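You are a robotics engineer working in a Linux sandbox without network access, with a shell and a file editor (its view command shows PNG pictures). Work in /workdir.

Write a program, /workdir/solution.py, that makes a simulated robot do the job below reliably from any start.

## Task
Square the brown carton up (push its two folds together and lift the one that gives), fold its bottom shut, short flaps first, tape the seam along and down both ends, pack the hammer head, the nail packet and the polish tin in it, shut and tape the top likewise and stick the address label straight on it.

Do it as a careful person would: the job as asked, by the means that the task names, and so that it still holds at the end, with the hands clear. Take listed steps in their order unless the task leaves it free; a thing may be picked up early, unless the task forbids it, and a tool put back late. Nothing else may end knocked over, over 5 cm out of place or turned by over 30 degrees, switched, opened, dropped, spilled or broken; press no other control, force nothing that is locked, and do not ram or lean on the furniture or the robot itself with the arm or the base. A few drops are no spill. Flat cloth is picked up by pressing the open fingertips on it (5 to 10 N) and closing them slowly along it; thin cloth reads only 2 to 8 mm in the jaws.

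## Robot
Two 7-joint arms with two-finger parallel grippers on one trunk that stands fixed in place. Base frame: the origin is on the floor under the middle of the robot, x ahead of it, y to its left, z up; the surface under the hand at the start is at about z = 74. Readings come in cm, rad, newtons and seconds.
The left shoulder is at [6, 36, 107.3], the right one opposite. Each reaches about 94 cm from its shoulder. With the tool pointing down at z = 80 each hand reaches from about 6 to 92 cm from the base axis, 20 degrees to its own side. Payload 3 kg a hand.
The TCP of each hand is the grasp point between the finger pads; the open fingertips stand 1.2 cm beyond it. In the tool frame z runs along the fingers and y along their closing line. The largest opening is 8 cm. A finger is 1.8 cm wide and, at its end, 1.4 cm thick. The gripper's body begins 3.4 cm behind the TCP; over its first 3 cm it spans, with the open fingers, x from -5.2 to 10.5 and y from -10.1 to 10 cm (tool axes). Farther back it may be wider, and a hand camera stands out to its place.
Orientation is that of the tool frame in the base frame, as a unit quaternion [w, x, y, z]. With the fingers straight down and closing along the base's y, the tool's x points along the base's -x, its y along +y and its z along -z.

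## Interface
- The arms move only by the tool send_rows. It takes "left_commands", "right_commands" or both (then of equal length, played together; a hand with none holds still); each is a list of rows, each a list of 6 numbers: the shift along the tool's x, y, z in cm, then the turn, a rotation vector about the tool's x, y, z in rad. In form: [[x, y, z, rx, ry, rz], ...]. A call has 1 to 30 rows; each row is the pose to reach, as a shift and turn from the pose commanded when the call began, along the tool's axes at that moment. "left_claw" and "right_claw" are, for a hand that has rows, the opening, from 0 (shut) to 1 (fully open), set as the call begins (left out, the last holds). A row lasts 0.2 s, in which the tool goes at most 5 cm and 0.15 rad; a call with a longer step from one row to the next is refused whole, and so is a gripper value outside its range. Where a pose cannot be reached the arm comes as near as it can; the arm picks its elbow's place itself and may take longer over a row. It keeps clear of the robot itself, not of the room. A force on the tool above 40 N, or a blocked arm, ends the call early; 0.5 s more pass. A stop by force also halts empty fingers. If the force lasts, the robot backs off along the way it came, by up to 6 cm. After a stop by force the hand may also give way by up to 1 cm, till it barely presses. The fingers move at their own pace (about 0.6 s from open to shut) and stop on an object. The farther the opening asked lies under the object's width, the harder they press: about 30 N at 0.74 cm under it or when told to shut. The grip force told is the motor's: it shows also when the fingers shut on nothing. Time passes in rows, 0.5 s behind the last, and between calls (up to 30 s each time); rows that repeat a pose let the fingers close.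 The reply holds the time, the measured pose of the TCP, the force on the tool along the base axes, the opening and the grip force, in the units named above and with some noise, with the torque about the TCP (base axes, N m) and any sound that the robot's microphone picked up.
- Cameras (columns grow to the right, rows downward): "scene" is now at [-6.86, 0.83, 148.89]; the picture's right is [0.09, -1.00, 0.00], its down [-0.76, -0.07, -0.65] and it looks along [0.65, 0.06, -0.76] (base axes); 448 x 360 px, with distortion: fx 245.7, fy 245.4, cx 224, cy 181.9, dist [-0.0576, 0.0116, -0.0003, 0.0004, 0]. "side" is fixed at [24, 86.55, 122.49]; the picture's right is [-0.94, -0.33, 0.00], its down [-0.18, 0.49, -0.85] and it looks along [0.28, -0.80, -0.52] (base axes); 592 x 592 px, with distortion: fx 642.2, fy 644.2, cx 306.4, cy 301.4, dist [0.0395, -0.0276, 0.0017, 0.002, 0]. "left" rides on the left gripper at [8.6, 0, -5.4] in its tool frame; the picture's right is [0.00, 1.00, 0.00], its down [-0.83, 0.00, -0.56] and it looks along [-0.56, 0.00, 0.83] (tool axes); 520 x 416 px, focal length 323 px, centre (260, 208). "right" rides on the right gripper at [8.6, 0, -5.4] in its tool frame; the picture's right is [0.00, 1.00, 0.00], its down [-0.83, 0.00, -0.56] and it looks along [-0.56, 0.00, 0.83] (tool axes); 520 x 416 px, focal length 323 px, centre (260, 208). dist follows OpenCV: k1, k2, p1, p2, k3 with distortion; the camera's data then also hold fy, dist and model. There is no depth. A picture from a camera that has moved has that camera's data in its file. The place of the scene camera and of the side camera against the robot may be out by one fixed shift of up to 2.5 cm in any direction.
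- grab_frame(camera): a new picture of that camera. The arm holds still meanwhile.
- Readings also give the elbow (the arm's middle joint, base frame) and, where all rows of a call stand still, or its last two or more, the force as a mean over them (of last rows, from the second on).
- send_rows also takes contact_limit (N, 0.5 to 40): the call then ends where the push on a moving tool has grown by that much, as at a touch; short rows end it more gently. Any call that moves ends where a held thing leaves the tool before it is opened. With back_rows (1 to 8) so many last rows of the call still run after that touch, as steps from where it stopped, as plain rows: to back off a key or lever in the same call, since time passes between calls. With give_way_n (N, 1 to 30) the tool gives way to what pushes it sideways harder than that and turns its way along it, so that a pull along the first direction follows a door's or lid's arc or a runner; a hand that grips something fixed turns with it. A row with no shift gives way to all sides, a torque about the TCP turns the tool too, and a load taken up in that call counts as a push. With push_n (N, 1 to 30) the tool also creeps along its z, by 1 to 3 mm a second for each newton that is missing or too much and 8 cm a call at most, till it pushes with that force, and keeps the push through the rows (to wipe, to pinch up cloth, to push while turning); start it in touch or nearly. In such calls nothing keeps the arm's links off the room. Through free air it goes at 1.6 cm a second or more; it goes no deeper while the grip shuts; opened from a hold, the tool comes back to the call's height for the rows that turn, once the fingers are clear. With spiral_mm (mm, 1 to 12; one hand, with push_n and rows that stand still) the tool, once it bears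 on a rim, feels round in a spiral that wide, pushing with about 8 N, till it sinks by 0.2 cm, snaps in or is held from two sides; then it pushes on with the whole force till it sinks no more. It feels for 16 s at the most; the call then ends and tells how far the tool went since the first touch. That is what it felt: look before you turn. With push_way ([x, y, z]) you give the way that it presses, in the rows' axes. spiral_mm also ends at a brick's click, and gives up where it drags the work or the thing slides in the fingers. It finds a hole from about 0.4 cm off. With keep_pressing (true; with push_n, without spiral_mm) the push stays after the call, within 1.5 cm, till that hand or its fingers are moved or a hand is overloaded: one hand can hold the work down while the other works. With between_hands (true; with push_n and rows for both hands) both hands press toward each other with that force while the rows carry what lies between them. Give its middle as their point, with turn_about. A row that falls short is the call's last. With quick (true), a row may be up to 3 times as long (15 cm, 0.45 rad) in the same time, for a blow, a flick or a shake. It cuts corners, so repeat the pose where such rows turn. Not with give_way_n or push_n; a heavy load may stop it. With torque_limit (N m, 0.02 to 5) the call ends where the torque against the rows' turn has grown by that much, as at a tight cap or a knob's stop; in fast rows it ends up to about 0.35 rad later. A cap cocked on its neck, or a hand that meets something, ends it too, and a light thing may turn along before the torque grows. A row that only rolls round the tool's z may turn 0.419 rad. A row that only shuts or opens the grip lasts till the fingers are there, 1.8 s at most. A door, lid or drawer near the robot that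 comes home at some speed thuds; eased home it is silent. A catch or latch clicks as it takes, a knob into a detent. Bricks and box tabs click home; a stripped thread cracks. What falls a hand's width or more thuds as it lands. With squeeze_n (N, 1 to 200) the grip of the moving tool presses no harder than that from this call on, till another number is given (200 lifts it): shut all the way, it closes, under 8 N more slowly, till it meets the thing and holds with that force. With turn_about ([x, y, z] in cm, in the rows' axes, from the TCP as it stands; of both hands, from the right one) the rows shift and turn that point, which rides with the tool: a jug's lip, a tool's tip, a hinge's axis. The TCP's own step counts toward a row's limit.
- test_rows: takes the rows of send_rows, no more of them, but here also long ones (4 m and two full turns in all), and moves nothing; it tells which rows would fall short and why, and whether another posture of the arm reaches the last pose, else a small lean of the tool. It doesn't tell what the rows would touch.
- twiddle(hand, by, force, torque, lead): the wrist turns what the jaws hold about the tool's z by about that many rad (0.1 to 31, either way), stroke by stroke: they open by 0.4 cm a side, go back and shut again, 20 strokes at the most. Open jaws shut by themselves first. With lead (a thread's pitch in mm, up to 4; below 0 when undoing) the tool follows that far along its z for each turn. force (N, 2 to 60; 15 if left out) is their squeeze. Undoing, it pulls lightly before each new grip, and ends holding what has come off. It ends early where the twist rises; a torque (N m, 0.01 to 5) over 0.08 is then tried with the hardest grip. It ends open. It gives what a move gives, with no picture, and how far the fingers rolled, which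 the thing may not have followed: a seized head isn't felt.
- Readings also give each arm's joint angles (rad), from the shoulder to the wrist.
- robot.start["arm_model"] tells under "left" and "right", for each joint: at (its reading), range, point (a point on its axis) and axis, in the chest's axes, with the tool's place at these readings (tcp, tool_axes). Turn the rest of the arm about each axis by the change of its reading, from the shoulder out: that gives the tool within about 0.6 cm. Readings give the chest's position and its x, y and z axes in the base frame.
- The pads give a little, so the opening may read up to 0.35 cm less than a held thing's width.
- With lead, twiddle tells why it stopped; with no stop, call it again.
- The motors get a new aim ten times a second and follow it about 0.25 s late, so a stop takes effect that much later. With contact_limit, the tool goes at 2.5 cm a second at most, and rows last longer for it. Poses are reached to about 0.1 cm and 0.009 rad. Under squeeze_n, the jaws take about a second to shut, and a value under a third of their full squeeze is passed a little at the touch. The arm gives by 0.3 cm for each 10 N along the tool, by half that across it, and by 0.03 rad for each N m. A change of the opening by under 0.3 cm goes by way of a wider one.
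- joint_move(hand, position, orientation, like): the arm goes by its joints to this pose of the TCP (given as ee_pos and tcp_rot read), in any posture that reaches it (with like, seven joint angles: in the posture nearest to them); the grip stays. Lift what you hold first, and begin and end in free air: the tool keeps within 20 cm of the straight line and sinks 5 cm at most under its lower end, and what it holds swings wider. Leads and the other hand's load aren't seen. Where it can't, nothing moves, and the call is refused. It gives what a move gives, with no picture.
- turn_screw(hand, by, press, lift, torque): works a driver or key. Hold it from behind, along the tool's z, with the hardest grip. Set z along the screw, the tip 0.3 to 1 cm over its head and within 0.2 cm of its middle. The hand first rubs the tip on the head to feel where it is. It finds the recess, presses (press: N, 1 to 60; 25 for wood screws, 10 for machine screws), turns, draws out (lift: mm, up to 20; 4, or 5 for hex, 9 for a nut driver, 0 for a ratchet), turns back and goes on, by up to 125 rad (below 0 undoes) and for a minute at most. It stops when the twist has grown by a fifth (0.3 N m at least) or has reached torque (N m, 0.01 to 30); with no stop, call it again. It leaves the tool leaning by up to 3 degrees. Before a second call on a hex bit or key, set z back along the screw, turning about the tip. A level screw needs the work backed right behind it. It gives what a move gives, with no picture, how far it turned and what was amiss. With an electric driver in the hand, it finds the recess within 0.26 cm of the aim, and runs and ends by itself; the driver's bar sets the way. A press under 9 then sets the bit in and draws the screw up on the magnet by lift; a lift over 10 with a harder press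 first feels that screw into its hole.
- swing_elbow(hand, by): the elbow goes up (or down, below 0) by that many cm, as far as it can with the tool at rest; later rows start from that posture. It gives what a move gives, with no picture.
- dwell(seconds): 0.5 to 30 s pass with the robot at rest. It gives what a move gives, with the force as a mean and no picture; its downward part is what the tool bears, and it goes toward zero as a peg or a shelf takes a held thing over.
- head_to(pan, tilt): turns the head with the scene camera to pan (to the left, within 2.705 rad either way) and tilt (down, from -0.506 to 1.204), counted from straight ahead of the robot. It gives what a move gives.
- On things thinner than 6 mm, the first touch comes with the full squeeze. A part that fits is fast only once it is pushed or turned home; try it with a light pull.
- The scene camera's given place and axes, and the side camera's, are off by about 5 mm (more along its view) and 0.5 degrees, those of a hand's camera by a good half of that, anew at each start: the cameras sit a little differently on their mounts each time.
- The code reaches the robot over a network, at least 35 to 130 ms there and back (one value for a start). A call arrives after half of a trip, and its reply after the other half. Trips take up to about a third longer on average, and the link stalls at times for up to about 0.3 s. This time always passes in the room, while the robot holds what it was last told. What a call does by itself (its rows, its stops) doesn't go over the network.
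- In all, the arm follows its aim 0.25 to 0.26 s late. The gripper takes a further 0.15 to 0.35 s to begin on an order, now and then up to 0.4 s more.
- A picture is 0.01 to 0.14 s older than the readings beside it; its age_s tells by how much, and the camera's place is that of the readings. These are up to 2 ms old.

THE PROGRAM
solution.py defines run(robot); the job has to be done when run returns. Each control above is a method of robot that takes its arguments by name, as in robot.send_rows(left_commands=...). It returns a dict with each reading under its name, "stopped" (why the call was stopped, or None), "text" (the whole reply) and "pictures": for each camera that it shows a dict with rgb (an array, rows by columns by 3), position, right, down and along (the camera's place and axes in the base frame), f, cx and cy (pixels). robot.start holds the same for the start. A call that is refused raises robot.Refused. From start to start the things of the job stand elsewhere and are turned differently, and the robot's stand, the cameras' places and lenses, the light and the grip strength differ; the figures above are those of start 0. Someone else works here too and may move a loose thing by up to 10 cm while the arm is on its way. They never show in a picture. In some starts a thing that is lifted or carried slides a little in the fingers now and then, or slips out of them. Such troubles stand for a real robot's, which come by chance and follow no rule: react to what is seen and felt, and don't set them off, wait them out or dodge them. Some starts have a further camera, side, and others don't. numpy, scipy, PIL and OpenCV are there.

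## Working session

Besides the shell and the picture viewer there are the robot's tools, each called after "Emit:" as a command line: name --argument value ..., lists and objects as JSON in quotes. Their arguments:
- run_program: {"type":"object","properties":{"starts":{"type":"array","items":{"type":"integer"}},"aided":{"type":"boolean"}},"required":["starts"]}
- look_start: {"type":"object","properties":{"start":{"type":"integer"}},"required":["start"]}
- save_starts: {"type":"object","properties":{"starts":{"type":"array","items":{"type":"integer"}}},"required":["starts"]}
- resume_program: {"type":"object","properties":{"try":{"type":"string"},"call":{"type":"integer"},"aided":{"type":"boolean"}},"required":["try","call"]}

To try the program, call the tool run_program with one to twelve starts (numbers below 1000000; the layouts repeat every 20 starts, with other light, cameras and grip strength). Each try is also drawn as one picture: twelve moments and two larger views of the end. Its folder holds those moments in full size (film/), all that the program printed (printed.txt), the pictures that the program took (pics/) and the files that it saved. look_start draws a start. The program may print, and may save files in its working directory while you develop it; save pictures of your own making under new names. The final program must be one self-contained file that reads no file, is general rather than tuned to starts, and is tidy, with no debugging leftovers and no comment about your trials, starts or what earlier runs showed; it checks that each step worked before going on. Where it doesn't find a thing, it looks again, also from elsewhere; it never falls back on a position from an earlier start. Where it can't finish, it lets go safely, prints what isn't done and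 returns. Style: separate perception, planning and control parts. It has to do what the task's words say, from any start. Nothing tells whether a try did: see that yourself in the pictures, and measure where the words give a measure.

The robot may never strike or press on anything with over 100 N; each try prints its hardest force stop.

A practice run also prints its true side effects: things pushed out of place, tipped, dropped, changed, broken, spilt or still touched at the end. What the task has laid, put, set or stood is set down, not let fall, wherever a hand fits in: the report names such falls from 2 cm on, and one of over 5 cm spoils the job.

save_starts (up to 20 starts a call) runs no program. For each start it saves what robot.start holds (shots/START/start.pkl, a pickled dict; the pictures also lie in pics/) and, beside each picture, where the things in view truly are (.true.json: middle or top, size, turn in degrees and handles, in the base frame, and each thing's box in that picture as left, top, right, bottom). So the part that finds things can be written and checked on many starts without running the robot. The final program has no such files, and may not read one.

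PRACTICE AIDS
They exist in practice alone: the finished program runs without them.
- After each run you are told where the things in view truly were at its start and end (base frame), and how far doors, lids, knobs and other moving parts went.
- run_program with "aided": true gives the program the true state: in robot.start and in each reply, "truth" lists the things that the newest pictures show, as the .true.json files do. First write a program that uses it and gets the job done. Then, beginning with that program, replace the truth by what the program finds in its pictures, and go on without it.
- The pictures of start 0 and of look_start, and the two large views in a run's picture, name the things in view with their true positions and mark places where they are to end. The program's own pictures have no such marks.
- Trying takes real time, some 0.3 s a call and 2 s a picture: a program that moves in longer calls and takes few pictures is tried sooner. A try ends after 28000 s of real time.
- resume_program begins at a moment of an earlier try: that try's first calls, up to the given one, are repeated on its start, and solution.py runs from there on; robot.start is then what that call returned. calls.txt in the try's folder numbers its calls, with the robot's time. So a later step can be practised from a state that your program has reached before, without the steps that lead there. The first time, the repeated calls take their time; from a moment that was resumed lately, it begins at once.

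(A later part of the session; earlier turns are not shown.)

Emit:
run_program --starts '[260,261,262,263,264,266,268,269,270,272,278,267]'

```text
start 260: the program ran to its end; ended at 976 s after 351 calls; force stops 0; side effects: none; picture: runs/091_start260/film.png
truly, at the start (base frame, cm): brown carton middle [51.0, 19.0, 74.2], turned -90.0 degrees; hammer head middle [41.1, 45.2, 75.5], turned -103.0 degrees; brown carton inside top [47.0, 19.0, 81.3], turned -90.0 degrees; nail packet middle [50.7, 35.5, 75.4], turned -49.0 degrees; polish tin middle [45.3, -30.5, 75.6], turned -61.0 degrees; address label middle [61.3, 43.0, 81.5], turned -90.0 degrees; brown carton back top flap middle [59.1, 5.0, 75.1], turned to 0.0 degrees (shut 90.0, open 0.0); brown carton back wall middle [51.0, 5.0, 75.1], turned to 178.0 degrees (shut 90.0, open 0.0); red tape gun middle [57.4, -16.6, 76.9], turned 10.0 degrees; brown carton right bottom flap middle [43.3, 2.0, 74.4], turned to -0.0 degrees (shut 90.0, open 0.0); brown carton back bottom flap middle [42.9, 5.0, 75.1], turned to 0.0 degrees (shut 90.0, open 0.0); brown carton front top flap middle [59.1, 19.0, 74.2], turned to 0.0 degrees (shut 90.0, open 0.0); leaflet middle [85.9, 12.0, 87.3], turned -90.0 degrees; brown carton left top flap middle [58.7, 22.0, 74.8], turned to 0.0 degrees (shut 90.0, open 0.0); brown carton left wall middle [51.0, 22.0, 74.8], turned to 2.0 degrees (shut 90.0, open 0.0); brown carton front bottom flap middle [42.9, 19.0, 74.2], turned to 0.0 degrees (shut 90.0, open 0.0)
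truly, at the end (base frame, cm): brown carton middle [53.2, 8.5, 78.7], turned -165.0 degrees; hammer head middle [53.4, 18.4, 76.2], turned -165.0 degrees; brown carton inside top [51.4, 15.4, 74.8], turned -165.0 degrees; nail packet middle [54.3, 14.3, 76.1], turned 15.0 degrees; polish tin middle [47.4, 13.9, 76.3], turned 5.0 degrees; address label middle [50.2, 18.9, 83.5], turned -75.0 degrees; brown carton back top flap middle [49.9, 18.7, 83.3], turned to 90.3 degrees (shut 90.0, open 0.0); brown carton front top flap middle [52.3, 11.9, 83.3], turned to 90.2 degrees (shut 90.0, open 0.0); brown carton right top flap middle [44.7, 13.8, 82.9], turned to 90.0 degrees (shut 90.0, open 0.0); brown carton back wall middle [49.0, 22.2, 78.7], turned to 92.7 degrees (shut 90.0, open 0.0); brown carton left top flap middle [57.5, 16.9, 82.9], turned to 90.0 degrees (shut 90.0, open 0.0); red tape gun middle [57.5, -16.5, 76.9], turned 10.0 degrees; brown carton right wall middle [41.2, 12.7, 78.7], turned to 87.3 degrees (shut 90.0, open 0.0); brown carton left wall middle [61.0, 17.9, 78.7], turned to 87.3 degrees (shut 90.0, open 0.0); brown carton back bottom flap middle [49.9, 18.7, 74.2], turned to 90.0 degrees (shut 90.0, open 0.0); brown carton front bottom flap middle [52.3, 11.9, 74.2], turned to 90.0 degrees (shut 90.0, open 0.0)
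truly, parts that move: brown carton back top flap turns from 90 (shut) to 0 (open) degrees: 0 at the start, -158.3 to 90.3 on the way, 90.3 at the end; brown carton back wall turns from 90 (shut) to 0 (open) degrees: 178 at the start, 45 to 178 on the way, 92.7 at the end; brown carton right bottom flap turns from 90 (shut) to 0 (open) degrees: -0 at the start, -0 to 156.5 on the way, 89.7 at the end; brown carton back bottom flap turns from 90 (shut) to 0 (open) degrees: 0 at the start, 0 to 90.5 on the way, 90 at the end; brown carton front top flap turns from 90 (shut) to 0 (open) degrees: 0 at the start, -153.8 to 90.6 on the way, 90.2 at the end; brown carton left top flap turns from 90 (shut) to 0 (open) degrees: 0 at the start, 0 to 136.1 on the way, 90 at the end; brown carton left wall turns from 90 (shut) to 0 (open) degrees: 2 at the start, 2 to 135 on the way, 87.3 at the end; brown carton front bottom flap turns from 90 (shut) to 0 (open) degrees: 0 at the start, 0 to 90.5 on the way, 90 at the end
Trying to pack the polish tin: the polish tin is not in the fingers.

start 261: the program ran to its end; ended at 924 s after 338 calls; force stops 0; side effects: none; picture: runs/091_start261/film.png
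truly, at the start (base frame, cm): brown carton middle [53.3, 20.2, 74.2], turned -109.0 degrees; hammer head middle [37.8, 51.4, 75.5], turned 45.0 degrees; brown carton inside top [49.6, 21.5, 81.3], turned -109.0 degrees; nail packet middle [39.7, 41.4, 75.4], turned 92.0 degrees; polish tin middle [43.8, -34.0, 75.6], turned -21.0 degrees; address label middle [56.3, 43.0, 81.5], turned -90.0 degrees; label feeder middle [60.1, 43.0, 77.7], turned -90.0 degrees; brown carton back bottom flap middle [41.1, 9.7, 75.1], turned to 0.0 degrees (shut 90.0, open 0.0); brown carton right bottom flap middle [40.5, 6.7, 74.4], turned to -0.0 degrees (shut 90.0, open 0.0); brown carton back wall middle [48.8, 7.0, 75.1], turned to 178.0 degrees (shut 90.0, open 0.0); brown carton left bottom flap middle [47.0, 25.6, 74.8], turned to 0.0 degrees (shut 90.0, open 0.0); brown carton back top flap middle [56.5, 4.4, 75.1], turned to 0.0 degrees (shut 90.0, open 0.0); brown carton front bottom flap middle [45.6, 22.9, 74.2], turned to 0.0 degrees (shut 90.0, open 0.0); brown carton left wall middle [54.3, 23.1, 74.8], turned to 2.0 degrees (shut 90.0, open 0.0); red tape gun middle [52.4, -16.6, 76.9], turned 10.0 degrees; brown carton front top flap middle [61.0, 17.6, 74.2], turned to 0.0 degrees (shut 90.0, open 0.0)
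truly, at the end (base frame, cm): brown carton middle [51.9, 6.1, 78.7], turned -170.0 degrees; hammer head middle [52.1, 16.0, 76.2], turned 11.0 degrees; brown carton inside top [50.6, 13.1, 74.8], turned -170.0 degrees; nail packet middle [53.7, 12.2, 76.1], turned 11.0 degrees; polish tin middle [46.0, 11.8, 76.3], turned 79.0 degrees; address label middle [49.6, 16.6, 83.5], turned -78.0 degrees; brown carton back top flap middle [49.3, 16.5, 83.3], turned to 90.3 degrees (shut 90.0, open 0.0); brown carton front top flap middle [51.2, 9.6, 83.3], turned to 90.2 degrees (shut 90.0, open 0.0); brown carton right top flap middle [43.7, 12.0, 82.9], turned to 90.0 degrees (shut 90.0, open 0.0); brown carton left top flap middle [56.8, 14.1, 82.9], turned to 90.0 degrees (shut 90.0, open 0.0); brown carton back wall middle [48.6, 20.1, 78.7], turned to 92.7 degrees (shut 90.0, open 0.0); red tape gun middle [52.2, -16.7, 76.9], turned 10.0 degrees; brown carton right wall middle [40.2, 11.2, 78.7], turned to 87.3 degrees (shut 90.0, open 0.0); brown carton left wall middle [60.3, 14.9, 78.7], turned to 87.3 degrees (shut 90.0, open 0.0); brown carton back bottom flap middle [49.3, 16.5, 74.2], turned to 90.0 degrees (shut 90.0, open 0.0); brown carton front bottom flap middle [51.2, 9.6, 74.2], turned to 90.0 degrees (shut 90.0, open 0.0)
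truly, parts that move: brown carton back bottom flap turns from 90 (shut) to 0 (open) degrees: 0 at the start, -0.2 to 90.5 on the way, 90 at the end; brown carton right bottom flap turns from 90 (shut) to 0 (open) degrees: -0 at the start, -0 to 158.6 on the way, 89.7 at the end; brown carton back wall turns from 90 (shut) to 0 (open) degrees: 178 at the start, 45 to 178 on the way, 92.7 at the end; brown carton left bottom flap turns from 90 (shut) to 0 (open) degrees: 0 at the start, 0 to 157.6 on the way, 89.7 at the end; brown carton back top flap turns from 90 (shut) to 0 (open) degrees: 0 at the start, -156.3 to 90.3 on the way, 90.3 at the end; brown carton front bottom flap turns from 90 (shut) to 0 (open) degrees: 0 at the start, 0 to 90.5 on the way, 90 at the end; brown carton left wall turns from 90 (shut) to 0 (open) degrees: 2 at the start, 2 to 135 on the way, 87.3 at the end; brown carton front top flap turns from 90 (shut) to 0 (open) degrees: 0 at the start, -154.3 to 90.6 on the way, 90.2 at the end
Trying to pack the hammer head: the hammer head is not in the fingers.

start 262: the program ran to its end; ended at 972 s after 357 calls; force stops 0; side effects: none; picture: runs/091_start262/film.png
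truly, at the start (base frame, cm): brown carton middle [51.8, 13.1, 74.2], turned -85.0 degrees; hammer head middle [43.3, 37.7, 75.5], turned -65.0 degrees; brown carton inside top [47.8, 12.7, 81.3], turned -85.0 degrees; nail packet middle [52.8, 40.8, 75.4], turned -106.0 degrees; polish tin middle [55.4, -39.0, 75.6], turned 10.0 degrees; address label middle [62.0, 38.4, 81.5], turned -93.0 degrees; brown carton back wall middle [52.9, -0.9, 75.1], turned to 178.0 degrees (shut 90.0, open 0.0); brown carton back top flap middle [61.0, -0.2, 75.1], turned to 0.0 degrees (shut 90.0, open 0.0); brown carton back bottom flap middle [44.8, -1.5, 75.1], turned to 0.0 degrees (shut 90.0, open 0.0); label feeder middle [65.8, 38.2, 77.7], turned -93.0 degrees; brown carton front top flap middle [59.9, 13.7, 74.2], turned to 0.0 degrees (shut 90.0, open 0.0); brown carton left wall middle [51.5, 16.1, 74.8], turned to 2.0 degrees (shut 90.0, open 0.0); brown carton left top flap middle [59.2, 16.7, 74.8], turned to 0.0 degrees (shut 90.0, open 0.0); red tape gun middle [62.4, -21.6, 76.9], turned 10.0 degrees; brown carton front bottom flap middle [43.7, 12.4, 74.2], turned to 0.0 degrees (shut 90.0, open 0.0); brown carton left bottom flap middle [43.8, 15.4, 74.8], turned to 0.0 degrees (shut 90.0, open 0.0)
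truly, at the end (base frame, cm): brown carton middle [58.4, 1.7, 78.7], turned -173.0 degrees; hammer head middle [59.0, 11.6, 76.1], turned 7.0 degrees; brown carton inside top [57.5, 8.8, 74.8], turned -173.0 degrees; nail packet middle [60.0, 7.5, 76.1], turned -172.0 degrees; polish tin middle [53.1, 7.4, 76.3], turned -149.0 degrees; address label middle [56.8, 12.3, 83.5], turned -83.0 degrees; brown carton back top flap middle [56.5, 12.3, 83.3], turned to 90.3 degrees (shut 90.0, open 0.0); brown carton front top flap middle [57.9, 5.2, 83.3], turned to 90.2 degrees (shut 90.0, open 0.0); brown carton right top flap middle [50.6, 8.1, 82.9], turned to 90.0 degrees (shut 90.0, open 0.0); brown carton left top flap middle [63.8, 9.4, 82.9], turned to 90.0 degrees (shut 90.0, open 0.0); brown carton back wall middle [56.0, 15.9, 78.7], turned to 92.6 degrees (shut 90.0, open 0.0); brown carton left wall middle [67.3, 10.0, 78.7], turned to 87.4 degrees (shut 90.0, open 0.0); brown carton right wall middle [47.1, 7.6, 78.7], turned to 87.4 degrees (shut 90.0, open 0.0); red tape gun middle [62.0, -21.8, 76.9], turned 10.0 degrees; brown carton back bottom flap middle [56.5, 12.3, 74.2], turned to 90.0 degrees (shut 90.0, open 0.0); label feeder middle [65.8, 38.2, 77.7], turned -93.0 degrees
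truly, parts that move: brown carton back wall turns from 90 (shut) to 0 (open) degrees: 178 at the start, 45 to 178 on the way, 92.6 at the end; brown carton back top flap turns from 90 (shut) to 0 (open) degrees: 0 at the start, -155 to 90.3 on the way, 90.3 at the end; brown carton back bottom flap turns from 90 (shut) to 0 (open) degrees: 0 at the start, -0.1 to 90.5 on the way, 90 at the end; brown carton front top flap turns from 90 (shut) to 0 (open) degrees: 0 at the start, -156.2 to 90.6 on the way, 90.2 at the end; brown carton left wall turns from 90 (shut) to 0 (open) degrees: 2 at the start, 2 to 135 on the way, 87.4 at the end; brown carton left top flap turns from 90 (shut) to 0 (open) degrees: 0 at the start, 0 to 136.3 on the way, 90 at the end; brown carton front bottom flap turns from 90 (shut) to 0 (open) degrees: 0 at the start, 0 to 90.5 on the way, 90 at the end; brown carton left bottom flap turns from 90 (shut) to 0 (open) degrees: 0 at the start, 0 to 156.9 on the way, 89.7 at the end
Trying to pack the polish tin: the polish tin is not in the fingers.

start 263: the program ran to its end; ended at 997 s after 368 calls; force stops 0; side effects: none; picture: runs/091_start263/film.png
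truly, at the start (base frame, cm): brown carton middle [53.9, 8.7, 74.2], turned -58.0 degrees; hammer head middle [56.1, 37.5, 75.5], turned 76.0 degrees; brown carton inside top [50.5, 6.6, 81.3], turned -58.0 degrees; nail packet middle [43.3, 29.8, 75.4], turned -48.0 degrees; polish tin middle [42.1, -49.7, 75.6], turned -179.0 degrees; address label middle [62.7, 34.2, 81.5], turned -90.0 degrees; red tape gun middle [57.4, -26.6, 76.9], turned 10.0 degrees; brown carton right bottom flap middle [56.3, -9.8, 74.4], turned to -0.0 degrees (shut 90.0, open 0.0); brown carton back wall middle [61.3, -3.2, 75.1], turned to 178.0 degrees (shut 90.0, open 0.0); brown carton back bottom flap middle [54.3, -7.5, 75.1], turned to 0.0 degrees (shut 90.0, open 0.0); brown carton right top flap middle [69.4, -1.7, 74.4], turned to -0.0 degrees (shut 90.0, open 0.0); brown carton back top flap middle [68.2, 1.1, 75.1], turned to 0.0 degrees (shut 90.0, open 0.0); label feeder middle [66.5, 34.3, 77.7], turned -90.0 degrees; leaflet middle [85.9, 2.8, 87.3], turned -87.0 degrees; brown carton left top flap middle [58.8, 15.3, 74.8], turned to 0.0 degrees (shut 90.0, open 0.0); brown carton left wall middle [52.3, 11.2, 74.8], turned to 2.0 degrees (shut 90.0, open 0.0)
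truly, at the end (base frame, cm): brown carton middle [51.4, 6.3, 78.7], turned -164.0 degrees; hammer head middle [50.6, 16.1, 76.1], turned 16.0 degrees; brown carton inside top [49.5, 13.2, 74.8], turned -164.0 degrees; nail packet middle [52.8, 12.3, 76.1], turned 16.0 degrees; polish tin middle [45.3, 11.2, 76.3], turned 13.0 degrees; address label middle [48.1, 16.6, 83.5], turned -74.0 degrees; brown carton back top flap middle [47.9, 16.5, 83.3], turned to 90.3 degrees (shut 90.0, open 0.0); brown carton front top flap middle [50.4, 9.7, 83.3], turned to 90.2 degrees (shut 90.0, open 0.0); brown carton right top flap middle [42.8, 11.5, 82.9], turned to 90.0 degrees (shut 90.0, open 0.0); brown carton back wall middle [47.0, 20.0, 78.7], turned to 92.4 degrees (shut 90.0, open 0.0); brown carton left top flap middle [55.6, 14.8, 82.9], turned to 90.0 degrees (shut 90.0, open 0.0); brown carton right wall middle [39.4, 10.4, 78.7], turned to 87.6 degrees (shut 90.0, open 0.0); brown carton left wall middle [59.0, 15.9, 78.7], turned to 87.6 degrees (shut 90.0, open 0.0); brown carton back bottom flap middle [47.9, 16.5, 74.2], turned to 90.0 degrees (shut 90.0, open 0.0); brown carton front bottom flap middle [50.4, 9.7, 74.2], turned to 90.0 degrees (shut 90.0, open 0.0); brown carton right bottom flap middle [42.8, 11.5, 74.5], turned to 89.7 degrees (shut 90.0, open 0.0)
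truly, parts that move: brown carton right bottom flap turns from 90 (shut) to 0 (open) degrees: -0 at the start, -0 to 154 on the way, 89.7 at the end; brown carton back wall turns from 90 (shut) to 0 (open) degrees: 178 at the start, 45 to 178 on the way, 92.4 at the end; brown carton back bottom flap turns from 90 (shut) to 0 (open) degrees: 0 at the start, 0 to 90.4 on the way, 90 at the end; brown carton right top flap turns from 90 (shut) to 0 (open) degrees: -0 at the start, -0 to 133.7 on the way, 90 at the end; brown carton back top flap turns from 90 (shut) to 0 (open) degrees: 0 at the start, -158.3 to 90.3 on the way, 90.3 at the end; brown carton left top flap turns from 90 (shut) to 0 (open) degrees: 0 at the start, 0 to 136.6 on the way, 90 at the end; brown carton left wall turns from 90 (shut) to 0 (open) degrees: 2 at the start, 2 to 135 on the way, 87.6 at the end; brown carton left bottom flap turns from 90 (shut) to 0 (open) degrees: 0 at the start, 0 to 158 on the way, 89.6 at the end

start 264: the program ran to its end; ended at 998 s after 365 calls; force stops 0; side effects: none; picture: runs/091_start264/film.png
truly, at the start (base frame, cm): brown carton middle [41.3, 15.0, 74.2], turned -60.0 degrees; hammer head middle [46.4, 55.5, 75.5], turned 118.0 degrees; brown carton inside top [37.9, 13.0, 81.3], turned -60.0 degrees; nail packet middle [44.0, 38.1, 75.4], turned -124.0 degrees; polish tin middle [59.6, -31.9, 75.6], turned 51.0 degrees; address label middle [57.1, 40.0, 81.5], turned -106.0 degrees; label feeder middle [60.7, 38.9, 77.7], turned -106.0 degrees; brown carton back top flap middle [55.3, 6.8, 75.1], turned to 0.0 degrees (shut 90.0, open 0.0); red tape gun middle [52.4, -16.6, 76.9], turned 10.0 degrees;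 brown carton right wall middle [49.7, 0.2, 74.4], turned to 2.0 degrees (shut 90.0, open 0.0); brown carton back wall middle [48.2, 2.8, 75.1], turned to 178.0 degrees (shut 90.0, open 0.0); brown carton left top flap middle [46.6, 21.4, 74.8], turned to 0.0 degrees (shut 90.0, open 0.0); leaflet middle [85.1, 11.6, 87.3], turned -95.0 degrees; brown carton front top flap middle [48.4, 19.0, 74.2], turned to 0.0 degrees (shut 90.0, open 0.0); brown carton right bottom flap middle [42.9, -3.6, 74.4], turned to -0.0 degrees (shut 90.0, open 0.0); brown carton left wall middle [39.8, 17.6, 74.8], turned to 2.0 degrees (shut 90.0, open 0.0)
truly, at the end (base frame, cm): brown carton middle [57.6, 1.6, 78.7], turned -165.0 degrees; hammer head middle [57.1, 11.7, 76.2], turned 16.0 degrees; brown carton inside top [55.7, 8.5, 74.8], turned -165.0 degrees; nail packet middle [59.0, 7.8, 76.1], turned 16.0 degrees; polish tin middle [51.8, 6.7, 76.3], turned -144.0 degrees; address label middle [54.4, 12.0, 83.5], turned -75.0 degrees; brown carton back top flap middle [54.1, 11.8, 83.3], turned to 90.3 degrees (shut 90.0, open 0.0); brown carton front top flap middle [56.6, 5.0, 83.3], turned to 90.2 degrees (shut 90.0, open 0.0); brown carton left top flap middle [61.8, 10.0, 82.9], turned to 90.0 degrees (shut 90.0, open 0.0); brown carton right top flap middle [49.0, 6.8, 82.9], turned to 90.0 degrees (shut 90.0, open 0.0); brown carton back wall middle [53.2, 15.3, 78.7], turned to 92.6 degrees (shut 90.0, open 0.0); red tape gun middle [52.7, -16.7, 76.9], turned 11.0 degrees; brown carton left wall middle [65.2, 11.1, 78.7], turned to 87.4 degrees (shut 90.0, open 0.0); brown carton right wall middle [45.6, 5.8, 78.7], turned to 87.4 degrees (shut 90.0, open 0.0);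 label feeder middle [60.7, 38.9, 77.7], turned -106.0 degrees; brown carton back bottom flap middle [54.1, 11.8, 74.2], turned to 90.0 degrees (shut 90.0, open 0.0)
truly, parts that move: brown carton back top flap turns from 90 (shut) to 0 (open) degrees: 0 at the start, -158.3 to 90.3 on the way, 90.3 at the end; brown carton right wall turns from 90 (shut) to 0 (open) degrees: 2 at the start, 2 to 135 on the way, 87.4 at the end; brown carton back wall turns from 90 (shut) to 0 (open) degrees: 178 at the start, 45 to 178 on the way, 92.6 at the end; brown carton left top flap turns from 90 (shut) to 0 (open) degrees: 0 at the start, 0 to 136.2 on the way, 90 at the end; brown carton front top flap turns from 90 (shut) to 0 (open) degrees: 0 at the start, -155.8 to 90.6 on the way, 90.2 at the end; brown carton right bottom flap turns from 90 (shut) to 0 (open) degrees: -0 at the start, -0 to 154.5 on the way, 89.7 at the end; brown carton left wall turns from 90 (shut) to 0 (open) degrees: 2 at the start, 2 to 135 on the way, 87.4 at the end; brown carton back bottom flap turns from 90 (shut) to 0 (open) degrees: 0 at the start, -0.4 to 90.4 on the way, 90 at the end

start 266: the program ran to its end; ended at 1011 s after 366 calls; force stops 0; side effects: none; picture: runs/091_start266/film.png
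truly, at the start (base frame, cm): hammer head middle [42.8, 55.1, 75.5], turned 115.0 degrees; brown carton inside top [33.4, 20.0, 81.3], turned -63.0 degrees; nail packet middle [44.6, 40.7, 75.4], turned -75.0 degrees; polish tin middle [34.3, -32.4, 75.6], turned 46.0 degrees; address label middle [53.7, 49.3, 81.5], turned -79.0 degrees; brown carton back wall middle [43.3, 9.3, 75.1], turned to 178.0 degrees (shut 90.0, open 0.0); brown carton back top flap middle [50.5, 13.1, 75.1], turned to 0.0 degrees (shut 90.0, open 0.0); label feeder middle [57.4, 50.0, 77.7], turned -79.0 degrees; brown carton back bottom flap middle [36.1, 5.6, 75.1], turned to 0.0 degrees (shut 90.0, open 0.0); red tape gun middle [47.4, -11.6, 76.9], turned 10.0 degrees; brown carton front top flap middle [44.1, 25.5, 74.2], turned to 0.0 degrees (shut 90.0, open 0.0); brown carton left wall middle [35.5, 24.5, 74.8], turned to 2.0 degrees (shut 90.0, open 0.0); brown carton left top flap middle [42.4, 28.0, 74.8], turned to 0.0 degrees (shut 90.0, open 0.0); brown carton front bottom flap middle [29.7, 18.1, 74.2], turned to 0.0 degrees (shut 90.0, open 0.0); brown carton left bottom flap middle [28.6, 20.9, 74.8], turned to 0.0 degrees (shut 90.0, open 0.0); leaflet middle [79.1, 27.0, 87.3], turned -93.0 degrees
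truly, at the end (base frame, cm): brown carton middle [51.7, 9.3, 78.7], turned -162.0 degrees; hammer head middle [51.1, 19.3, 76.2], turned -162.0 degrees; brown carton inside top [49.4, 16.1, 74.8], turned -162.0 degrees; nail packet middle [52.9, 15.5, 76.1], turned -162.0 degrees; polish tin middle [45.6, 14.2, 76.3], turned 55.0 degrees; address label middle [48.1, 19.6, 83.5], turned -72.0 degrees; brown carton back top flap middle [47.8, 19.4, 83.3], turned to 90.3 degrees (shut 90.0, open 0.0); brown carton front top flap middle [50.6, 12.7, 83.3], turned to 90.2 degrees (shut 90.0, open 0.0); brown carton right top flap middle [42.9, 14.1, 82.9], turned to 90.0 degrees (shut 90.0, open 0.0); brown carton back wall middle [46.7, 22.8, 78.7], turned to 92.3 degrees (shut 90.0, open 0.0); brown carton left top flap middle [55.5, 18.0, 82.9], turned to 90.0 degrees (shut 90.0, open 0.0); red tape gun middle [47.1, -11.3, 76.9], turned 11.0 degrees; brown carton right wall middle [39.5, 12.9, 78.7], turned to 87.7 degrees (shut 90.0, open 0.0); brown carton left wall middle [58.9, 19.2, 78.7], turned to 87.7 degrees (shut 90.0, open 0.0); brown carton back bottom flap middle [47.8, 19.4, 74.2], turned to 90.0 degrees (shut 90.0, open 0.0); brown carton front bottom flap middle [50.6, 12.7, 74.2], turned to 90.0 degrees (shut 90.0, open 0.0)
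truly, parts that move: brown carton back wall turns from 90 (shut) to 0 (open) degrees: 178 at the start, 45 to 178 on the way, 92.3 at the end; brown carton back top flap turns from 90 (shut) to 0 (open) degrees: 0 at the start, -160.9 to 90.3 on the way, 90.3 at the end; brown carton back bottom flap turns from 90 (shut) to 0 (open) degrees: 0 at the start, -0.1 to 90.5 on the way, 90 at the end; brown carton front top flap turns from 90 (shut) to 0 (open) degrees: 0 at the start, -156.2 to 90.6 on the way, 90.2 at the end; brown carton left wall turns from 90 (shut) to 0 (open) degrees: 2 at the start, 2 to 135 on the way, 87.7 at the end; brown carton left top flap turns from 90 (shut) to 0 (open) degrees: 0 at the start, 0 to 136 on the way, 90 at the end; brown carton front bottom flap turns from 90 (shut) to 0 (open) degrees: 0 at the start, 0 to 90.5 on the way, 90 at the end; brown carton left bottom flap turns from 90 (shut) to 0 (open) degrees: 0 at the start, 0 to 157.5 on the way, 89.6 at the end

start 268: the program ran to its end; ended at 1038 s after 388 calls; force stops 0; side effects: none; picture: runs/091_start268/film.png
truly, at the start (base frame, cm): brown carton middle [65.5, 9.6, 74.2], turned -178.0 degrees; hammer head middle [52.2, 46.8, 75.5], turned -155.0 degrees; brown carton inside top [65.3, 13.6, 81.3], turned -178.0 degrees; nail packet middle [47.7, 34.6, 75.4], turned 12.0 degrees; polish tin middle [62.5, -35.2, 75.6], turned -135.0 degrees; address label middle [64.7, 42.7, 81.5], turned -59.0 degrees; red tape gun middle [62.4, -16.6, 76.9], turned 10.0 degrees; brown carton left top flap middle [68.8, 2.0, 74.8], turned to 0.0 degrees (shut 90.0, open 0.0); brown carton front top flap middle [65.8, 1.5, 74.2], turned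 to 0.0 degrees (shut 90.0, open 0.0); brown carton back top flap middle [51.8, 0.9, 75.1], turned to 0.0 degrees (shut 90.0, open 0.0); brown carton right bottom flap middle [48.2, 16.7, 74.4], turned to -0.0 degrees (shut 90.0, open 0.0); brown carton back bottom flap middle [51.2, 17.2, 75.1], turned to 0.0 degrees (shut 90.0, open 0.0); brown carton right top flap middle [48.8, 1.2, 74.4], turned to -0.0 degrees (shut 90.0, open 0.0); brown carton left wall middle [68.5, 9.7, 74.8], turned to 2.0 degrees (shut 90.0, open 0.0); brown carton back wall middle [51.5, 9.0, 75.1], turned to 178.0 degrees (shut 90.0, open 0.0); brown carton right wall middle [48.5, 8.9, 74.4], turned to 2.0 degrees (shut 90.0, open 0.0)
truly, at the end (base frame, cm): brown carton middle [55.1, 6.8, 78.7], turned -167.0 degrees; hammer head middle [54.6, 16.7, 76.1], turned 13.0 degrees; brown carton inside top [53.6, 13.8, 74.8], turned -167.0 degrees; nail packet middle [56.7, 12.9, 76.1], turned -166.0 degrees; polish tin middle [49.2, 12.0, 76.3], turned 58.0 degrees; address label middle [52.4, 17.5, 83.5], turned -77.0 degrees; brown carton back top flap middle [52.2, 17.2, 83.3], turned to 90.3 degrees (shut 90.0, open 0.0); brown carton front top flap middle [54.4, 10.3, 83.3], turned to 90.2 degrees (shut 90.0, open 0.0); brown carton left top flap middle [59.7, 15.0, 82.9], turned to 90.0 degrees (shut 90.0, open 0.0); brown carton right top flap middle [46.8, 12.4, 82.9], turned to 90.0 degrees (shut 90.0, open 0.0); brown carton back wall middle [51.4, 20.7, 78.7], turned to 92.7 degrees (shut 90.0, open 0.0); red tape gun middle [63.3, -16.3, 76.9], turned 11.0 degrees; brown carton left wall middle [63.2, 16.0, 78.7], turned to 87.3 degrees (shut 90.0, open 0.0); brown carton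 right wall middle [43.3, 11.5, 78.7], turned to 87.3 degrees (shut 90.0, open 0.0); brown carton back bottom flap middle [52.2, 17.2, 74.2], turned to 90.0 degrees (shut 90.0, open 0.0); brown carton left bottom flap middle [59.7, 15.0, 74.5], turned to 89.7 degrees (shut 90.0, open 0.0)
truly, parts that move: brown carton left top flap turns from 90 (shut) to 0 (open) degrees: 0 at the start, 0 to 136.6 on the way, 90 at the end; brown carton front top flap turns from 90 (shut) to 0 (open) degrees: 0 at the start, -153.5 to 90.6 on the way, 90.2 at the end; brown carton back top flap turns from 90 (shut) to 0 (open) degrees: 0 at the start, -158.3 to 90.3 on the way, 90.3 at the end; brown carton right bottom flap turns from 90 (shut) to 0 (open) degrees: -0 at the start, -0 to 158 on the way, 89.7 at the end; brown carton back bottom flap turns from 90 (shut) to 0 (open) degrees: 0 at the start, 0 to 90.5 on the way, 90 at the end; brown carton right top flap turns from 90 (shut) to 0 (open) degrees: -0 at the start, -0.1 to 133.7 on the way, 90 at the end; brown carton left wall turns from 90 (shut) to 0 (open) degrees: 2 at the start, 2 to 135 on the way, 87.3 at the end; brown carton back wall turns from 90 (shut) to 0 (open) degrees: 178 at the start, 45 to 178 on the way, 92.7 at the end

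start 269: the program ran to its end; ended at 937 s after 346 calls; force stops 0; side effects: none; picture: runs/091_start269/film.png
truly, at the start (base frame, cm): brown carton middle [51.0, 19.0, 74.2], turned -90.0 degrees; hammer head middle [37.1, 41.7, 75.5], turned -105.0 degrees; brown carton inside top [47.0, 19.0, 81.3], turned -90.0 degrees; nail packet middle [50.7, 42.7, 75.4], turned 149.0 degrees; polish tin middle [36.3, -18.7, 75.6], turned 102.0 degrees; address label middle [61.3, 43.0, 81.5], turned -90.0 degrees; brown carton back top flap middle [59.1, 5.0, 75.1], turned to 0.0 degrees (shut 90.0, open 0.0); brown carton back wall middle [51.0, 5.0, 75.1], turned to 178.0 degrees (shut 90.0, open 0.0); red tape gun middle [57.4, -16.6, 76.9], turned 10.0 degrees; brown carton back bottom flap middle [42.9, 5.0, 75.1], turned to 0.0 degrees (shut 90.0, open 0.0); brown carton right bottom flap middle [43.3, 2.0, 74.4], turned to -0.0 degrees (shut 90.0, open 0.0); brown carton front top flap middle [59.1, 19.0, 74.2], turned to 0.0 degrees (shut 90.0, open 0.0); brown carton left top flap middle [58.7, 22.0, 74.8], turned to 0.0 degrees (shut 90.0, open 0.0); leaflet middle [85.9, 12.0, 87.3], turned -90.0 degrees; brown carton left wall middle [51.0, 22.0, 74.8], turned to 2.0 degrees (shut 90.0, open 0.0); label feeder middle [65.1, 43.0, 77.7], turned -90.0 degrees
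truly, at the end (base frame, cm): brown carton middle [54.7, 8.3, 78.7], turned -163.0 degrees; hammer head middle [53.4, 18.1, 76.1], turned 19.0 degrees; brown carton inside top [52.5, 15.1, 74.8], turned -163.0 degrees; nail packet middle [55.8, 14.3, 76.1], turned -162.0 degrees; polish tin middle [48.3, 12.9, 76.3], turned -62.0 degrees; address label middle [51.1, 18.6, 83.5], turned -71.0 degrees; brown carton back top flap middle [50.8, 18.4, 83.3], turned to 90.3 degrees (shut 90.0, open 0.0); brown carton front top flap middle [53.6, 11.7, 83.3], turned to 90.2 degrees (shut 90.0, open 0.0); brown carton right top flap middle [45.9, 13.2, 82.9], turned to 90.0 degrees (shut 90.0, open 0.0); brown carton back wall middle [49.8, 21.8, 78.7], turned to 92.7 degrees (shut 90.0, open 0.0); brown carton left top flap middle [58.6, 16.9, 82.9], turned to 90.0 degrees (shut 90.0, open 0.0); red tape gun middle [57.3, -16.4, 76.9], turned 11.0 degrees; brown carton right wall middle [42.5, 12.0, 78.7], turned to 87.3 degrees (shut 90.0, open 0.0); brown carton left wall middle [61.9, 18.1, 78.7], turned to 87.3 degrees (shut 90.0, open 0.0); brown carton back bottom flap middle [50.8, 18.4, 74.2], turned to 90.0 degrees (shut 90.0, open 0.0); brown carton front bottom flap middle [53.6, 11.7, 74.2], turned to 90.0 degrees (shut 90.0, open 0.0)
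truly, parts that move: brown carton back top flap turns from 90 (shut) to 0 (open) degrees: 0 at the start, -158.4 to 90.3 on the way, 90.3 at the end; brown carton back wall turns from 90 (shut) to 0 (open) degrees: 178 at the start, 45 to 178 on the way, 92.7 at the end; brown carton back bottom flap turns from 90 (shut) to 0 (open) degrees: 0 at the start, -0.1 to 90.5 on the way, 90 at the end; brown carton right bottom flap turns from 90 (shut) to 0 (open) degrees: -0 at the start, -0 to 156.8 on the way, 89.7 at the end; brown carton front top flap turns from 90 (shut) to 0 (open) degrees: 0 at the start, -155.8 to 90.6 on the way, 90.2 at the end; brown carton left top flap turns from 90 (shut) to 0 (open) degrees: 0 at the start, 0 to 136.3 on the way, 90 at the end; brown carton left wall turns from 90 (shut) to 0 (open) degrees: 2 at the start, 2 to 135 on the way, 87.3 at the end; brown carton left bottom flap turns from 90 (shut) to 0 (open) degrees: 0 at the start, 0 to 158 on the way, 89.7 at the end

start 270: the program ran to its end; ended at 992 s after 363 calls; force stops 0; side effects: none; picture: runs/091_start270/film.png
truly, at the start (base frame, cm): brown carton middle [61.7, 11.2, 74.2], turned -67.0 degrees; hammer head middle [55.9, 28.3, 75.5], turned -169.0 degrees; brown carton inside top [58.0, 9.7, 81.3], turned -67.0 degrees; nail packet middle [64.5, 40.1, 75.4], turned 154.0 degrees; polish tin middle [60.2, -40.2, 75.6], turned -24.0 degrees; address label middle [80.0, 39.1, 81.5], turned -85.0 degrees; brown carton left wall middle [60.5, 14.0, 74.8], turned to 2.0 degrees (shut 90.0, open 0.0); brown carton left bottom flap middle [53.4, 11.0, 74.8], turned to 0.0 degrees (shut 90.0, open 0.0); brown carton left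 top flap middle [67.7, 17.0, 74.8], turned to 0.0 degrees (shut 90.0, open 0.0); brown carton back bottom flap middle [59.6, -4.8, 75.1], turned to 0.0 degrees (shut 90.0, open 0.0); brown carton right bottom flap middle [61.1, -7.5, 74.4], turned to -0.0 degrees (shut 90.0, open 0.0); brown carton front bottom flap middle [54.2, 8.1, 74.2], turned to 0.0 degrees (shut 90.0, open 0.0); brown carton back wall middle [67.1, -1.7, 75.1], turned to 178.0 degrees (shut 90.0, open 0.0); brown carton right wall middle [68.3, -4.5, 74.4], turned to 2.0 degrees (shut 90.0, open 0.0); brown carton front top flap middle [69.2, 14.4, 74.2], turned to 0.0 degrees (shut 90.0, open 0.0); red tape gun middle [72.4, -21.6, 76.9], turned 10.0 degrees
truly, at the end (base frame, cm): brown carton middle [61.1, 4.0, 78.7], turned -175.0 degrees; hammer head middle [63.1, 13.7, 76.2], turned -176.0 degrees; brown carton inside top [60.4, 11.1, 74.8], turned -175.0 degrees; nail packet middle [63.1, 9.5, 76.1], turned -175.0 degrees; polish tin middle [56.2, 10.3, 76.3], turned 158.0 degrees; address label middle [59.8, 14.9, 83.5], turned -85.0 degrees; brown carton back top flap middle [59.6, 14.7, 83.3], turned to 90.3 degrees (shut 90.0, open 0.0); brown carton front top flap middle [60.8, 7.5, 83.3], turned to 90.2 degrees (shut 90.0, open 0.0); brown carton right top flap middle [53.6, 10.6, 82.9], turned to 90.0 degrees (shut 90.0, open 0.0); brown carton left top flap middle [66.8, 11.5, 82.9], turned to 90.0 degrees (shut 90.0, open 0.0); brown carton back wall middle [59.2, 18.2, 78.7], turned to 92.4 degrees (shut 90.0, open 0.0); brown carton left wall middle [70.3, 12.0, 78.7], turned to 87.6 degrees (shut 90.0, open 0.0); brown carton right wall middle [50.0, 10.2, 78.7], turned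 to 87.6 degrees (shut 90.0, open 0.0); red tape gun middle [72.6, -21.6, 76.9], turned 10.0 degrees; brown carton back bottom flap middle [59.6, 14.7, 74.2], turned to 90.0 degrees (shut 90.0, open 0.0); brown carton front bottom flap middle [60.8, 7.5, 74.2], turned to 90.0 degrees (shut 90.0, open 0.0)
truly, parts that move: brown carton left wall turns from 90 (shut) to 0 (open) degrees: 2 at the start, 2 to 135 on the way, 87.6 at the end; brown carton left bottom flap turns from 90 (shut) to 0 (open) degrees: 0 at the start, 0 to 156.7 on the way, 89.7 at the end; brown carton left top flap turns from 90 (shut) to 0 (open) degrees: 0 at the start, 0 to 136.1 on the way, 90 at the end; brown carton back bottom flap turns from 90 (shut) to 0 (open) degrees: 0 at the start, -0.1 to 90.5 on the way, 90 at the end; brown carton right bottom flap turns from 90 (shut) to 0 (open) degrees: -0 at the start, -0 to 155.9 on the way, 89.7 at the end; brown carton front bottom flap turns from 90 (shut) to 0 (open) degrees: 0 at the start, 0 to 90.5 on the way, 90 at the end; brown carton back wall turns from 90 (shut) to 0 (open) degrees: 178 at the start, 45 to 178 on the way, 92.4 at the end; brown carton right wall turns from 90 (shut) to 0 (open) degrees: 2 at the start, 2 to 135 on the way, 87.6 at the end

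start 272: the program ran to its end; ended at 1048 s after 373 calls; force stops 0; side effects: none; picture: runs/091_start272/film.png
truly, at the start (base frame, cm): brown carton middle [38.1, 10.9, 74.2], turned -68.0 degrees; hammer head middle [29.8, 37.6, 75.5], turned -22.0 degrees; brown carton inside top [34.5, 9.4, 81.3], turned -68.0 degrees; nail packet middle [40.5, 38.9, 75.4], turned -82.0 degrees; polish tin middle [42.2, -39.0, 75.6], turned -160.0 degrees; address label middle [47.5, 32.0, 81.5], turned -87.0 degrees; brown carton back wall middle [43.4, -2.1, 75.1], turned to 178.0 degrees (shut 90.0, open 0.0); brown carton back top flap middle [50.9, 1.0, 75.1], turned to 0.0 degrees (shut 90.0, open 0.0); brown carton back bottom flap middle [35.8, -5.1, 75.1], turned to 0.0 degrees (shut 90.0, open 0.0); label feeder middle [51.3, 32.2, 77.7], turned -87.0 degrees; red tape gun middle [47.4, -21.6, 76.9], turned 10.0 degrees; brown carton front top flap middle [45.7, 13.9, 74.2], turned to 0.0 degrees (shut 90.0, open 0.0); leaflet middle [75.1, -0.9, 87.3], turned -89.0 degrees; brown carton left top flap middle [44.2, 16.6, 74.8], turned to 0.0 degrees (shut 90.0, open 0.0); brown carton left wall middle [37.0, 13.7, 74.8], turned to 2.0 degrees (shut 90.0, open 0.0); brown carton front bottom flap middle [30.6, 7.9, 74.2], turned to 0.0 degrees (shut 90.0, open 0.0)
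truly, at the end (base frame, cm): brown carton middle [46.4, 2.0, 78.7], turned -166.0 degrees; hammer head middle [47.0, 12.0, 76.2], turned -168.0 degrees; nail packet middle [47.4, 8.0, 76.1], turned 14.0 degrees; polish tin middle [40.5, 7.5, 76.3], turned 59.0 degrees; address label middle [43.4, 12.7, 83.5], turned -76.0 degrees; brown carton back top flap middle [43.2, 12.4, 83.3], turned to 90.3 degrees (shut 90.0, open 0.0); brown carton front top flap middle [45.5, 5.5, 83.3], turned to 90.2 degrees (shut 90.0, open 0.0); brown carton left top flap middle [50.8, 10.4, 82.9], turned to 90.0 degrees (shut 90.0, open 0.0); brown carton back wall middle [42.4, 15.8, 78.7], turned to 92.7 degrees (shut 90.0, open 0.0); brown carton right top flap middle [37.9, 7.5, 82.9], turned to 90.0 degrees (shut 90.0, open 0.0); leaflet middle [75.1, -0.9, 87.3], turned -89.0 degrees; label feeder middle [51.3, 32.2, 77.7], turned -87.0 degrees; red tape gun middle [47.7, -21.2, 76.9], turned 10.0 degrees; brown carton left wall middle [54.3, 11.4, 78.7], turned to 87.3 degrees (shut 90.0, open 0.0); brown carton right wall middle [34.5, 6.5, 78.7], turned to 87.3 degrees (shut 90.0, open 0.0); brown carton back bottom flap middle [43.2, 12.4, 74.2], turned to 90.0 degrees (shut 90.0, open 0.0)
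truly, parts that move: brown carton back wall turns from 90 (shut) to 0 (open) degrees: 178 at the start, 45 to 178 on the way, 92.7 at the end; brown carton back top flap turns from 90 (shut) to 0 (open) degrees: 0 at the start, -157.1 to 90.3 on the way, 90.3 at the end; brown carton back bottom flap turns from 90 (shut) to 0 (open) degrees: 0 at the start, -0.5 to 90.5 on the way, 90 at the end; brown carton front top flap turns from 90 (shut) to 0 (open) degrees: 0 at the start, -158.1 to 90.6 on the way, 90.2 at the end; brown carton left top flap turns from 90 (shut) to 0 (open) degrees: 0 at the start, 0 to 136.1 on the way, 90 at the end; brown carton left wall turns from 90 (shut) to 0 (open) degrees: 2 at the start, 2 to 135 on the way, 87.3 at the end; brown carton front bottom flap turns from 90 (shut) to 0 (open) degrees: 0 at the start, 0 to 90.5 on the way, 90 at the end; brown carton left bottom flap turns from 90 (shut) to 0 (open) degrees: 0 at the start, 0 to 158.3 on the way, 89.7 at the end

start 278: the program ran to its end; ended at 1086 s after 468 calls; force stops 1, the hardest at 40 N; side effects: order label is still touched; picture: runs/091_start278/film.png
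truly, at the start (base frame, cm): brown carton middle [45.9, 17.3, 74.2], turned -56.0 degrees; hammer head middle [53.1, 47.6, 75.5], turned -130.0 degrees; brown carton inside top [42.7, 15.0, 81.3], turned -56.0 degrees; nail packet middle [48.8, 36.8, 75.4], turned -11.0 degrees; polish tin middle [49.3, -33.3, 75.6], turned -55.0 degrees; address label middle [67.7, 43.2, 81.5], turned -60.0 degrees; brown carton back wall middle [53.8, 5.7, 75.1], turned to 178.0 degrees (shut 90.0, open 0.0); brown carton back top flap middle [60.5, 10.2, 75.1], turned to 0.0 degrees (shut 90.0, open 0.0); brown carton back bottom flap middle [47.0, 1.1, 75.1], turned to 0.0 degrees (shut 90.0, open 0.0); red tape gun middle [57.4, -16.6, 76.9], turned 10.0 degrees; brown carton left top flap middle [50.7, 24.1, 74.8], turned to 0.0 degrees (shut 90.0, open 0.0); label feeder middle [70.9, 45.1, 77.7], turned -60.0 degrees; leaflet middle [86.7, 10.5, 87.3], turned -90.0 degrees; brown carton front top flap middle [52.7, 21.8, 74.2], turned to 0.0 degrees (shut 90.0, open 0.0); brown carton front bottom flap middle [39.2, 12.7, 74.2], turned to 0.0 degrees (shut 90.0, open 0.0); brown carton left wall middle [44.2, 19.8, 74.8], turned to 2.0 degrees (shut 90.0, open 0.0)
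truly, at the end (base frame, cm): brown carton middle [56.3, 8.0, 78.7], turned -166.0 degrees; hammer head middle [55.8, 17.8, 76.1], turned 14.0 degrees; brown carton inside top [54.5, 14.9, 74.8], turned -166.0 degrees; nail packet middle [57.2, 13.9, 76.1], turned 16.0 degrees; polish tin middle [50.3, 13.1, 76.3], turned 16.0 degrees; address label middle [49.4, 26.9, 116.4], turned 155.0 degrees; brown carton back top flap middle [53.1, 18.3, 83.3], turned to 90.3 degrees (shut 90.0, open 0.0); brown carton right top flap middle [47.8, 13.4, 82.9], turned to 90.0 degrees (shut 90.0, open 0.0); brown carton front top flap middle [55.4, 11.4, 83.3], turned to 90.2 degrees (shut 90.0, open 0.0); brown carton left top flap middle [60.7, 16.3, 82.9], turned to 90.0 degrees (shut 90.0, open 0.0); brown carton back wall middle [52.2, 21.7, 78.7], turned to 92.7 degrees (shut 90.0, open 0.0); brown carton right wall middle [44.3, 12.4, 78.7], turned to 87.3 degrees (shut 90.0, open 0.0)
truly, parts that move: brown carton back wall turns from 90 (shut) to 0 (open) degrees: 178 at the start, 45 to 178 on the way, 92.7 at the end; brown carton back top flap turns from 90 (shut) to 0 (open) degrees: 0 at the start, -157.8 to 90.3 on the way, 90.3 at the end; brown carton back bottom flap turns from 90 (shut) to 0 (open) degrees: 0 at the start, -0.1 to 90.5 on the way, 90 at the end; brown carton left top flap turns from 90 (shut) to 0 (open) degrees: 0 at the start, 0 to 136.5 on the way, 90 at the end; brown carton front top flap turns from 90 (shut) to 0 (open) degrees: 0 at the start, -153.6 to 90.6 on the way, 90.2 at the end; brown carton front bottom flap turns from 90 (shut) to 0 (open) degrees: 0 at the start, 0 to 90.5 on the way, 90 at the end; brown carton left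 wall turns from 90 (shut) to 0 (open) degrees: 2 at the start, 2 to 135 on the way, 87.3 at the end; brown carton left bottom flap turns from 90 (shut) to 0 (open) degrees: 0 at the start, 0 to 159.4 on the way, 89.7 at the end
Trying to stick the label on: a move was stopped (stopped in row 4 (left hand): the force on the tool passed its limit at 40 N (the readings are from after the stop); the commanded pose is now the measured one).
Trying to stick the label on: the label feeder is not to be seen.
Trying to stick the label on: the label feeder is not to be seen.
Trying to stick the label on: the label feeder is not to be seen.
Trying to stick the label on: the label feeder is not to be seen.
Trying to stick the label on: the label feeder is not to be seen.
Not done: stick the label on.

start 267: the program ran to its end; ended at 991 s after 363 calls; force stops 0; side effects: none; picture: runs/091_start267/film.png
truly, at the start (base frame, cm): brown carton middle [44.4, 1.1, 74.2], turned -115.0 degrees; hammer head middle [45.6, 39.6, 75.5], turned 4.0 degrees; brown carton inside top [40.8, 2.8, 81.3], turned -115.0 degrees; nail packet middle [41.4, 25.5, 75.4], turned -142.0 degrees; polish tin middle [39.0, -41.7, 75.6], turned 47.0 degrees; address label middle [57.1, 26.5, 81.5], turned -110.0 degrees; brown carton back top flap middle [45.8, -15.0, 75.1], turned to 0.0 degrees (shut 90.0, open 0.0); brown carton front top flap middle [51.8, -2.3, 74.2], turned to 0.0 degrees (shut 90.0, open 0.0); brown carton back wall middle [38.5, -11.6, 75.1], turned to 178.0 degrees (shut 90.0, open 0.0); brown carton left top flap middle [52.7, 0.6, 74.8], turned to 0.0 degrees (shut 90.0, open 0.0); brown carton left wall middle [45.7, 3.8, 74.8], turned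 to 2.0 degrees (shut 90.0, open 0.0); brown carton back bottom flap middle [31.1, -8.1, 75.1], turned to 0.0 degrees (shut 90.0, open 0.0); red tape gun middle [52.4, -26.6, 76.9], turned 10.0 degrees; brown carton front bottom flap middle [37.0, 4.6, 74.2], turned to 0.0 degrees (shut 90.0, open 0.0); brown carton left bottom flap middle [38.7, 7.1, 74.8], turned to 0.0 degrees (shut 90.0, open 0.0); brown carton right bottom flap middle [30.2, -11.0, 74.4], turned to -0.0 degrees (shut 90.0, open 0.0)
truly, at the end (base frame, cm): brown carton middle [53.3, -6.2, 78.7], turned -180.0 degrees; hammer head middle [55.4, 3.5, 76.2], turned 1.0 degrees; brown carton inside top [53.2, 1.0, 74.8], turned -180.0 degrees; nail packet middle [56.6, -0.7, 76.1], turned 1.0 degrees; polish tin middle [48.6, 0.4, 76.3], turned -138.0 degrees; address label middle [52.7, 4.8, 83.5], turned -90.0 degrees; brown carton back top flap middle [52.6, 4.6, 83.3], turned to 90.3 degrees (shut 90.0, open 0.0); brown carton front top flap middle [53.3, -2.6, 83.3], turned to 90.2 degrees (shut 90.0, open 0.0); brown carton right top flap middle [46.3, 1.1, 82.9], turned to 90.0 degrees (shut 90.0, open 0.0); brown carton left top flap middle [59.5, 0.9, 82.9], turned to 90.0 degrees (shut 90.0, open 0.0); brown carton back wall middle [52.6, 8.1, 78.7], turned to 92.6 degrees (shut 90.0, open 0.0); brown carton right wall middle [42.7, 0.9, 78.7], turned to 87.4 degrees (shut 90.0, open 0.0); brown carton left wall middle [63.1, 1.1, 78.7], turned to 87.4 degrees (shut 90.0, open 0.0); red tape gun middle [52.6, -26.3, 76.9], turned 11.0 degrees; label feeder middle [60.7, 25.2, 77.7], turned -110.0 degrees; brown carton back bottom flap middle [52.6, 4.6, 74.2], turned to 90.0 degrees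 (shut 90.0, open 0.0)
truly, parts that move: brown carton back top flap turns from 90 (shut) to 0 (open) degrees: 0 at the start, -155.3 to 90.3 on the way, 90.3 at the end; brown carton front top flap turns from 90 (shut) to 0 (open) degrees: 0 at the start, -156.6 to 90.5 on the way, 90.2 at the end; brown carton back wall turns from 90 (shut) to 0 (open) degrees: 178 at the start, 45 to 178 on the way, 92.6 at the end; brown carton left top flap turns from 90 (shut) to 0 (open) degrees: 0 at the start, 0 to 136.2 on the way, 90 at the end; brown carton left wall turns from 90 (shut) to 0 (open) degrees: 2 at the start, 2 to 135 on the way, 87.4 at the end; brown carton back bottom flap turns from 90 (shut) to 0 (open) degrees: 0 at the start, -0.1 to 90.5 on the way, 90 at the end; brown carton front bottom flap turns from 90 (shut) to 0 (open) degrees: 0 at the start, 0 to 90.5 on the way, 90 at the end; brown carton left bottom flap turns from 90 (shut) to 0 (open) degrees: 0 at the start, 0 to 154.7 on the way, 89.6 at the end
```

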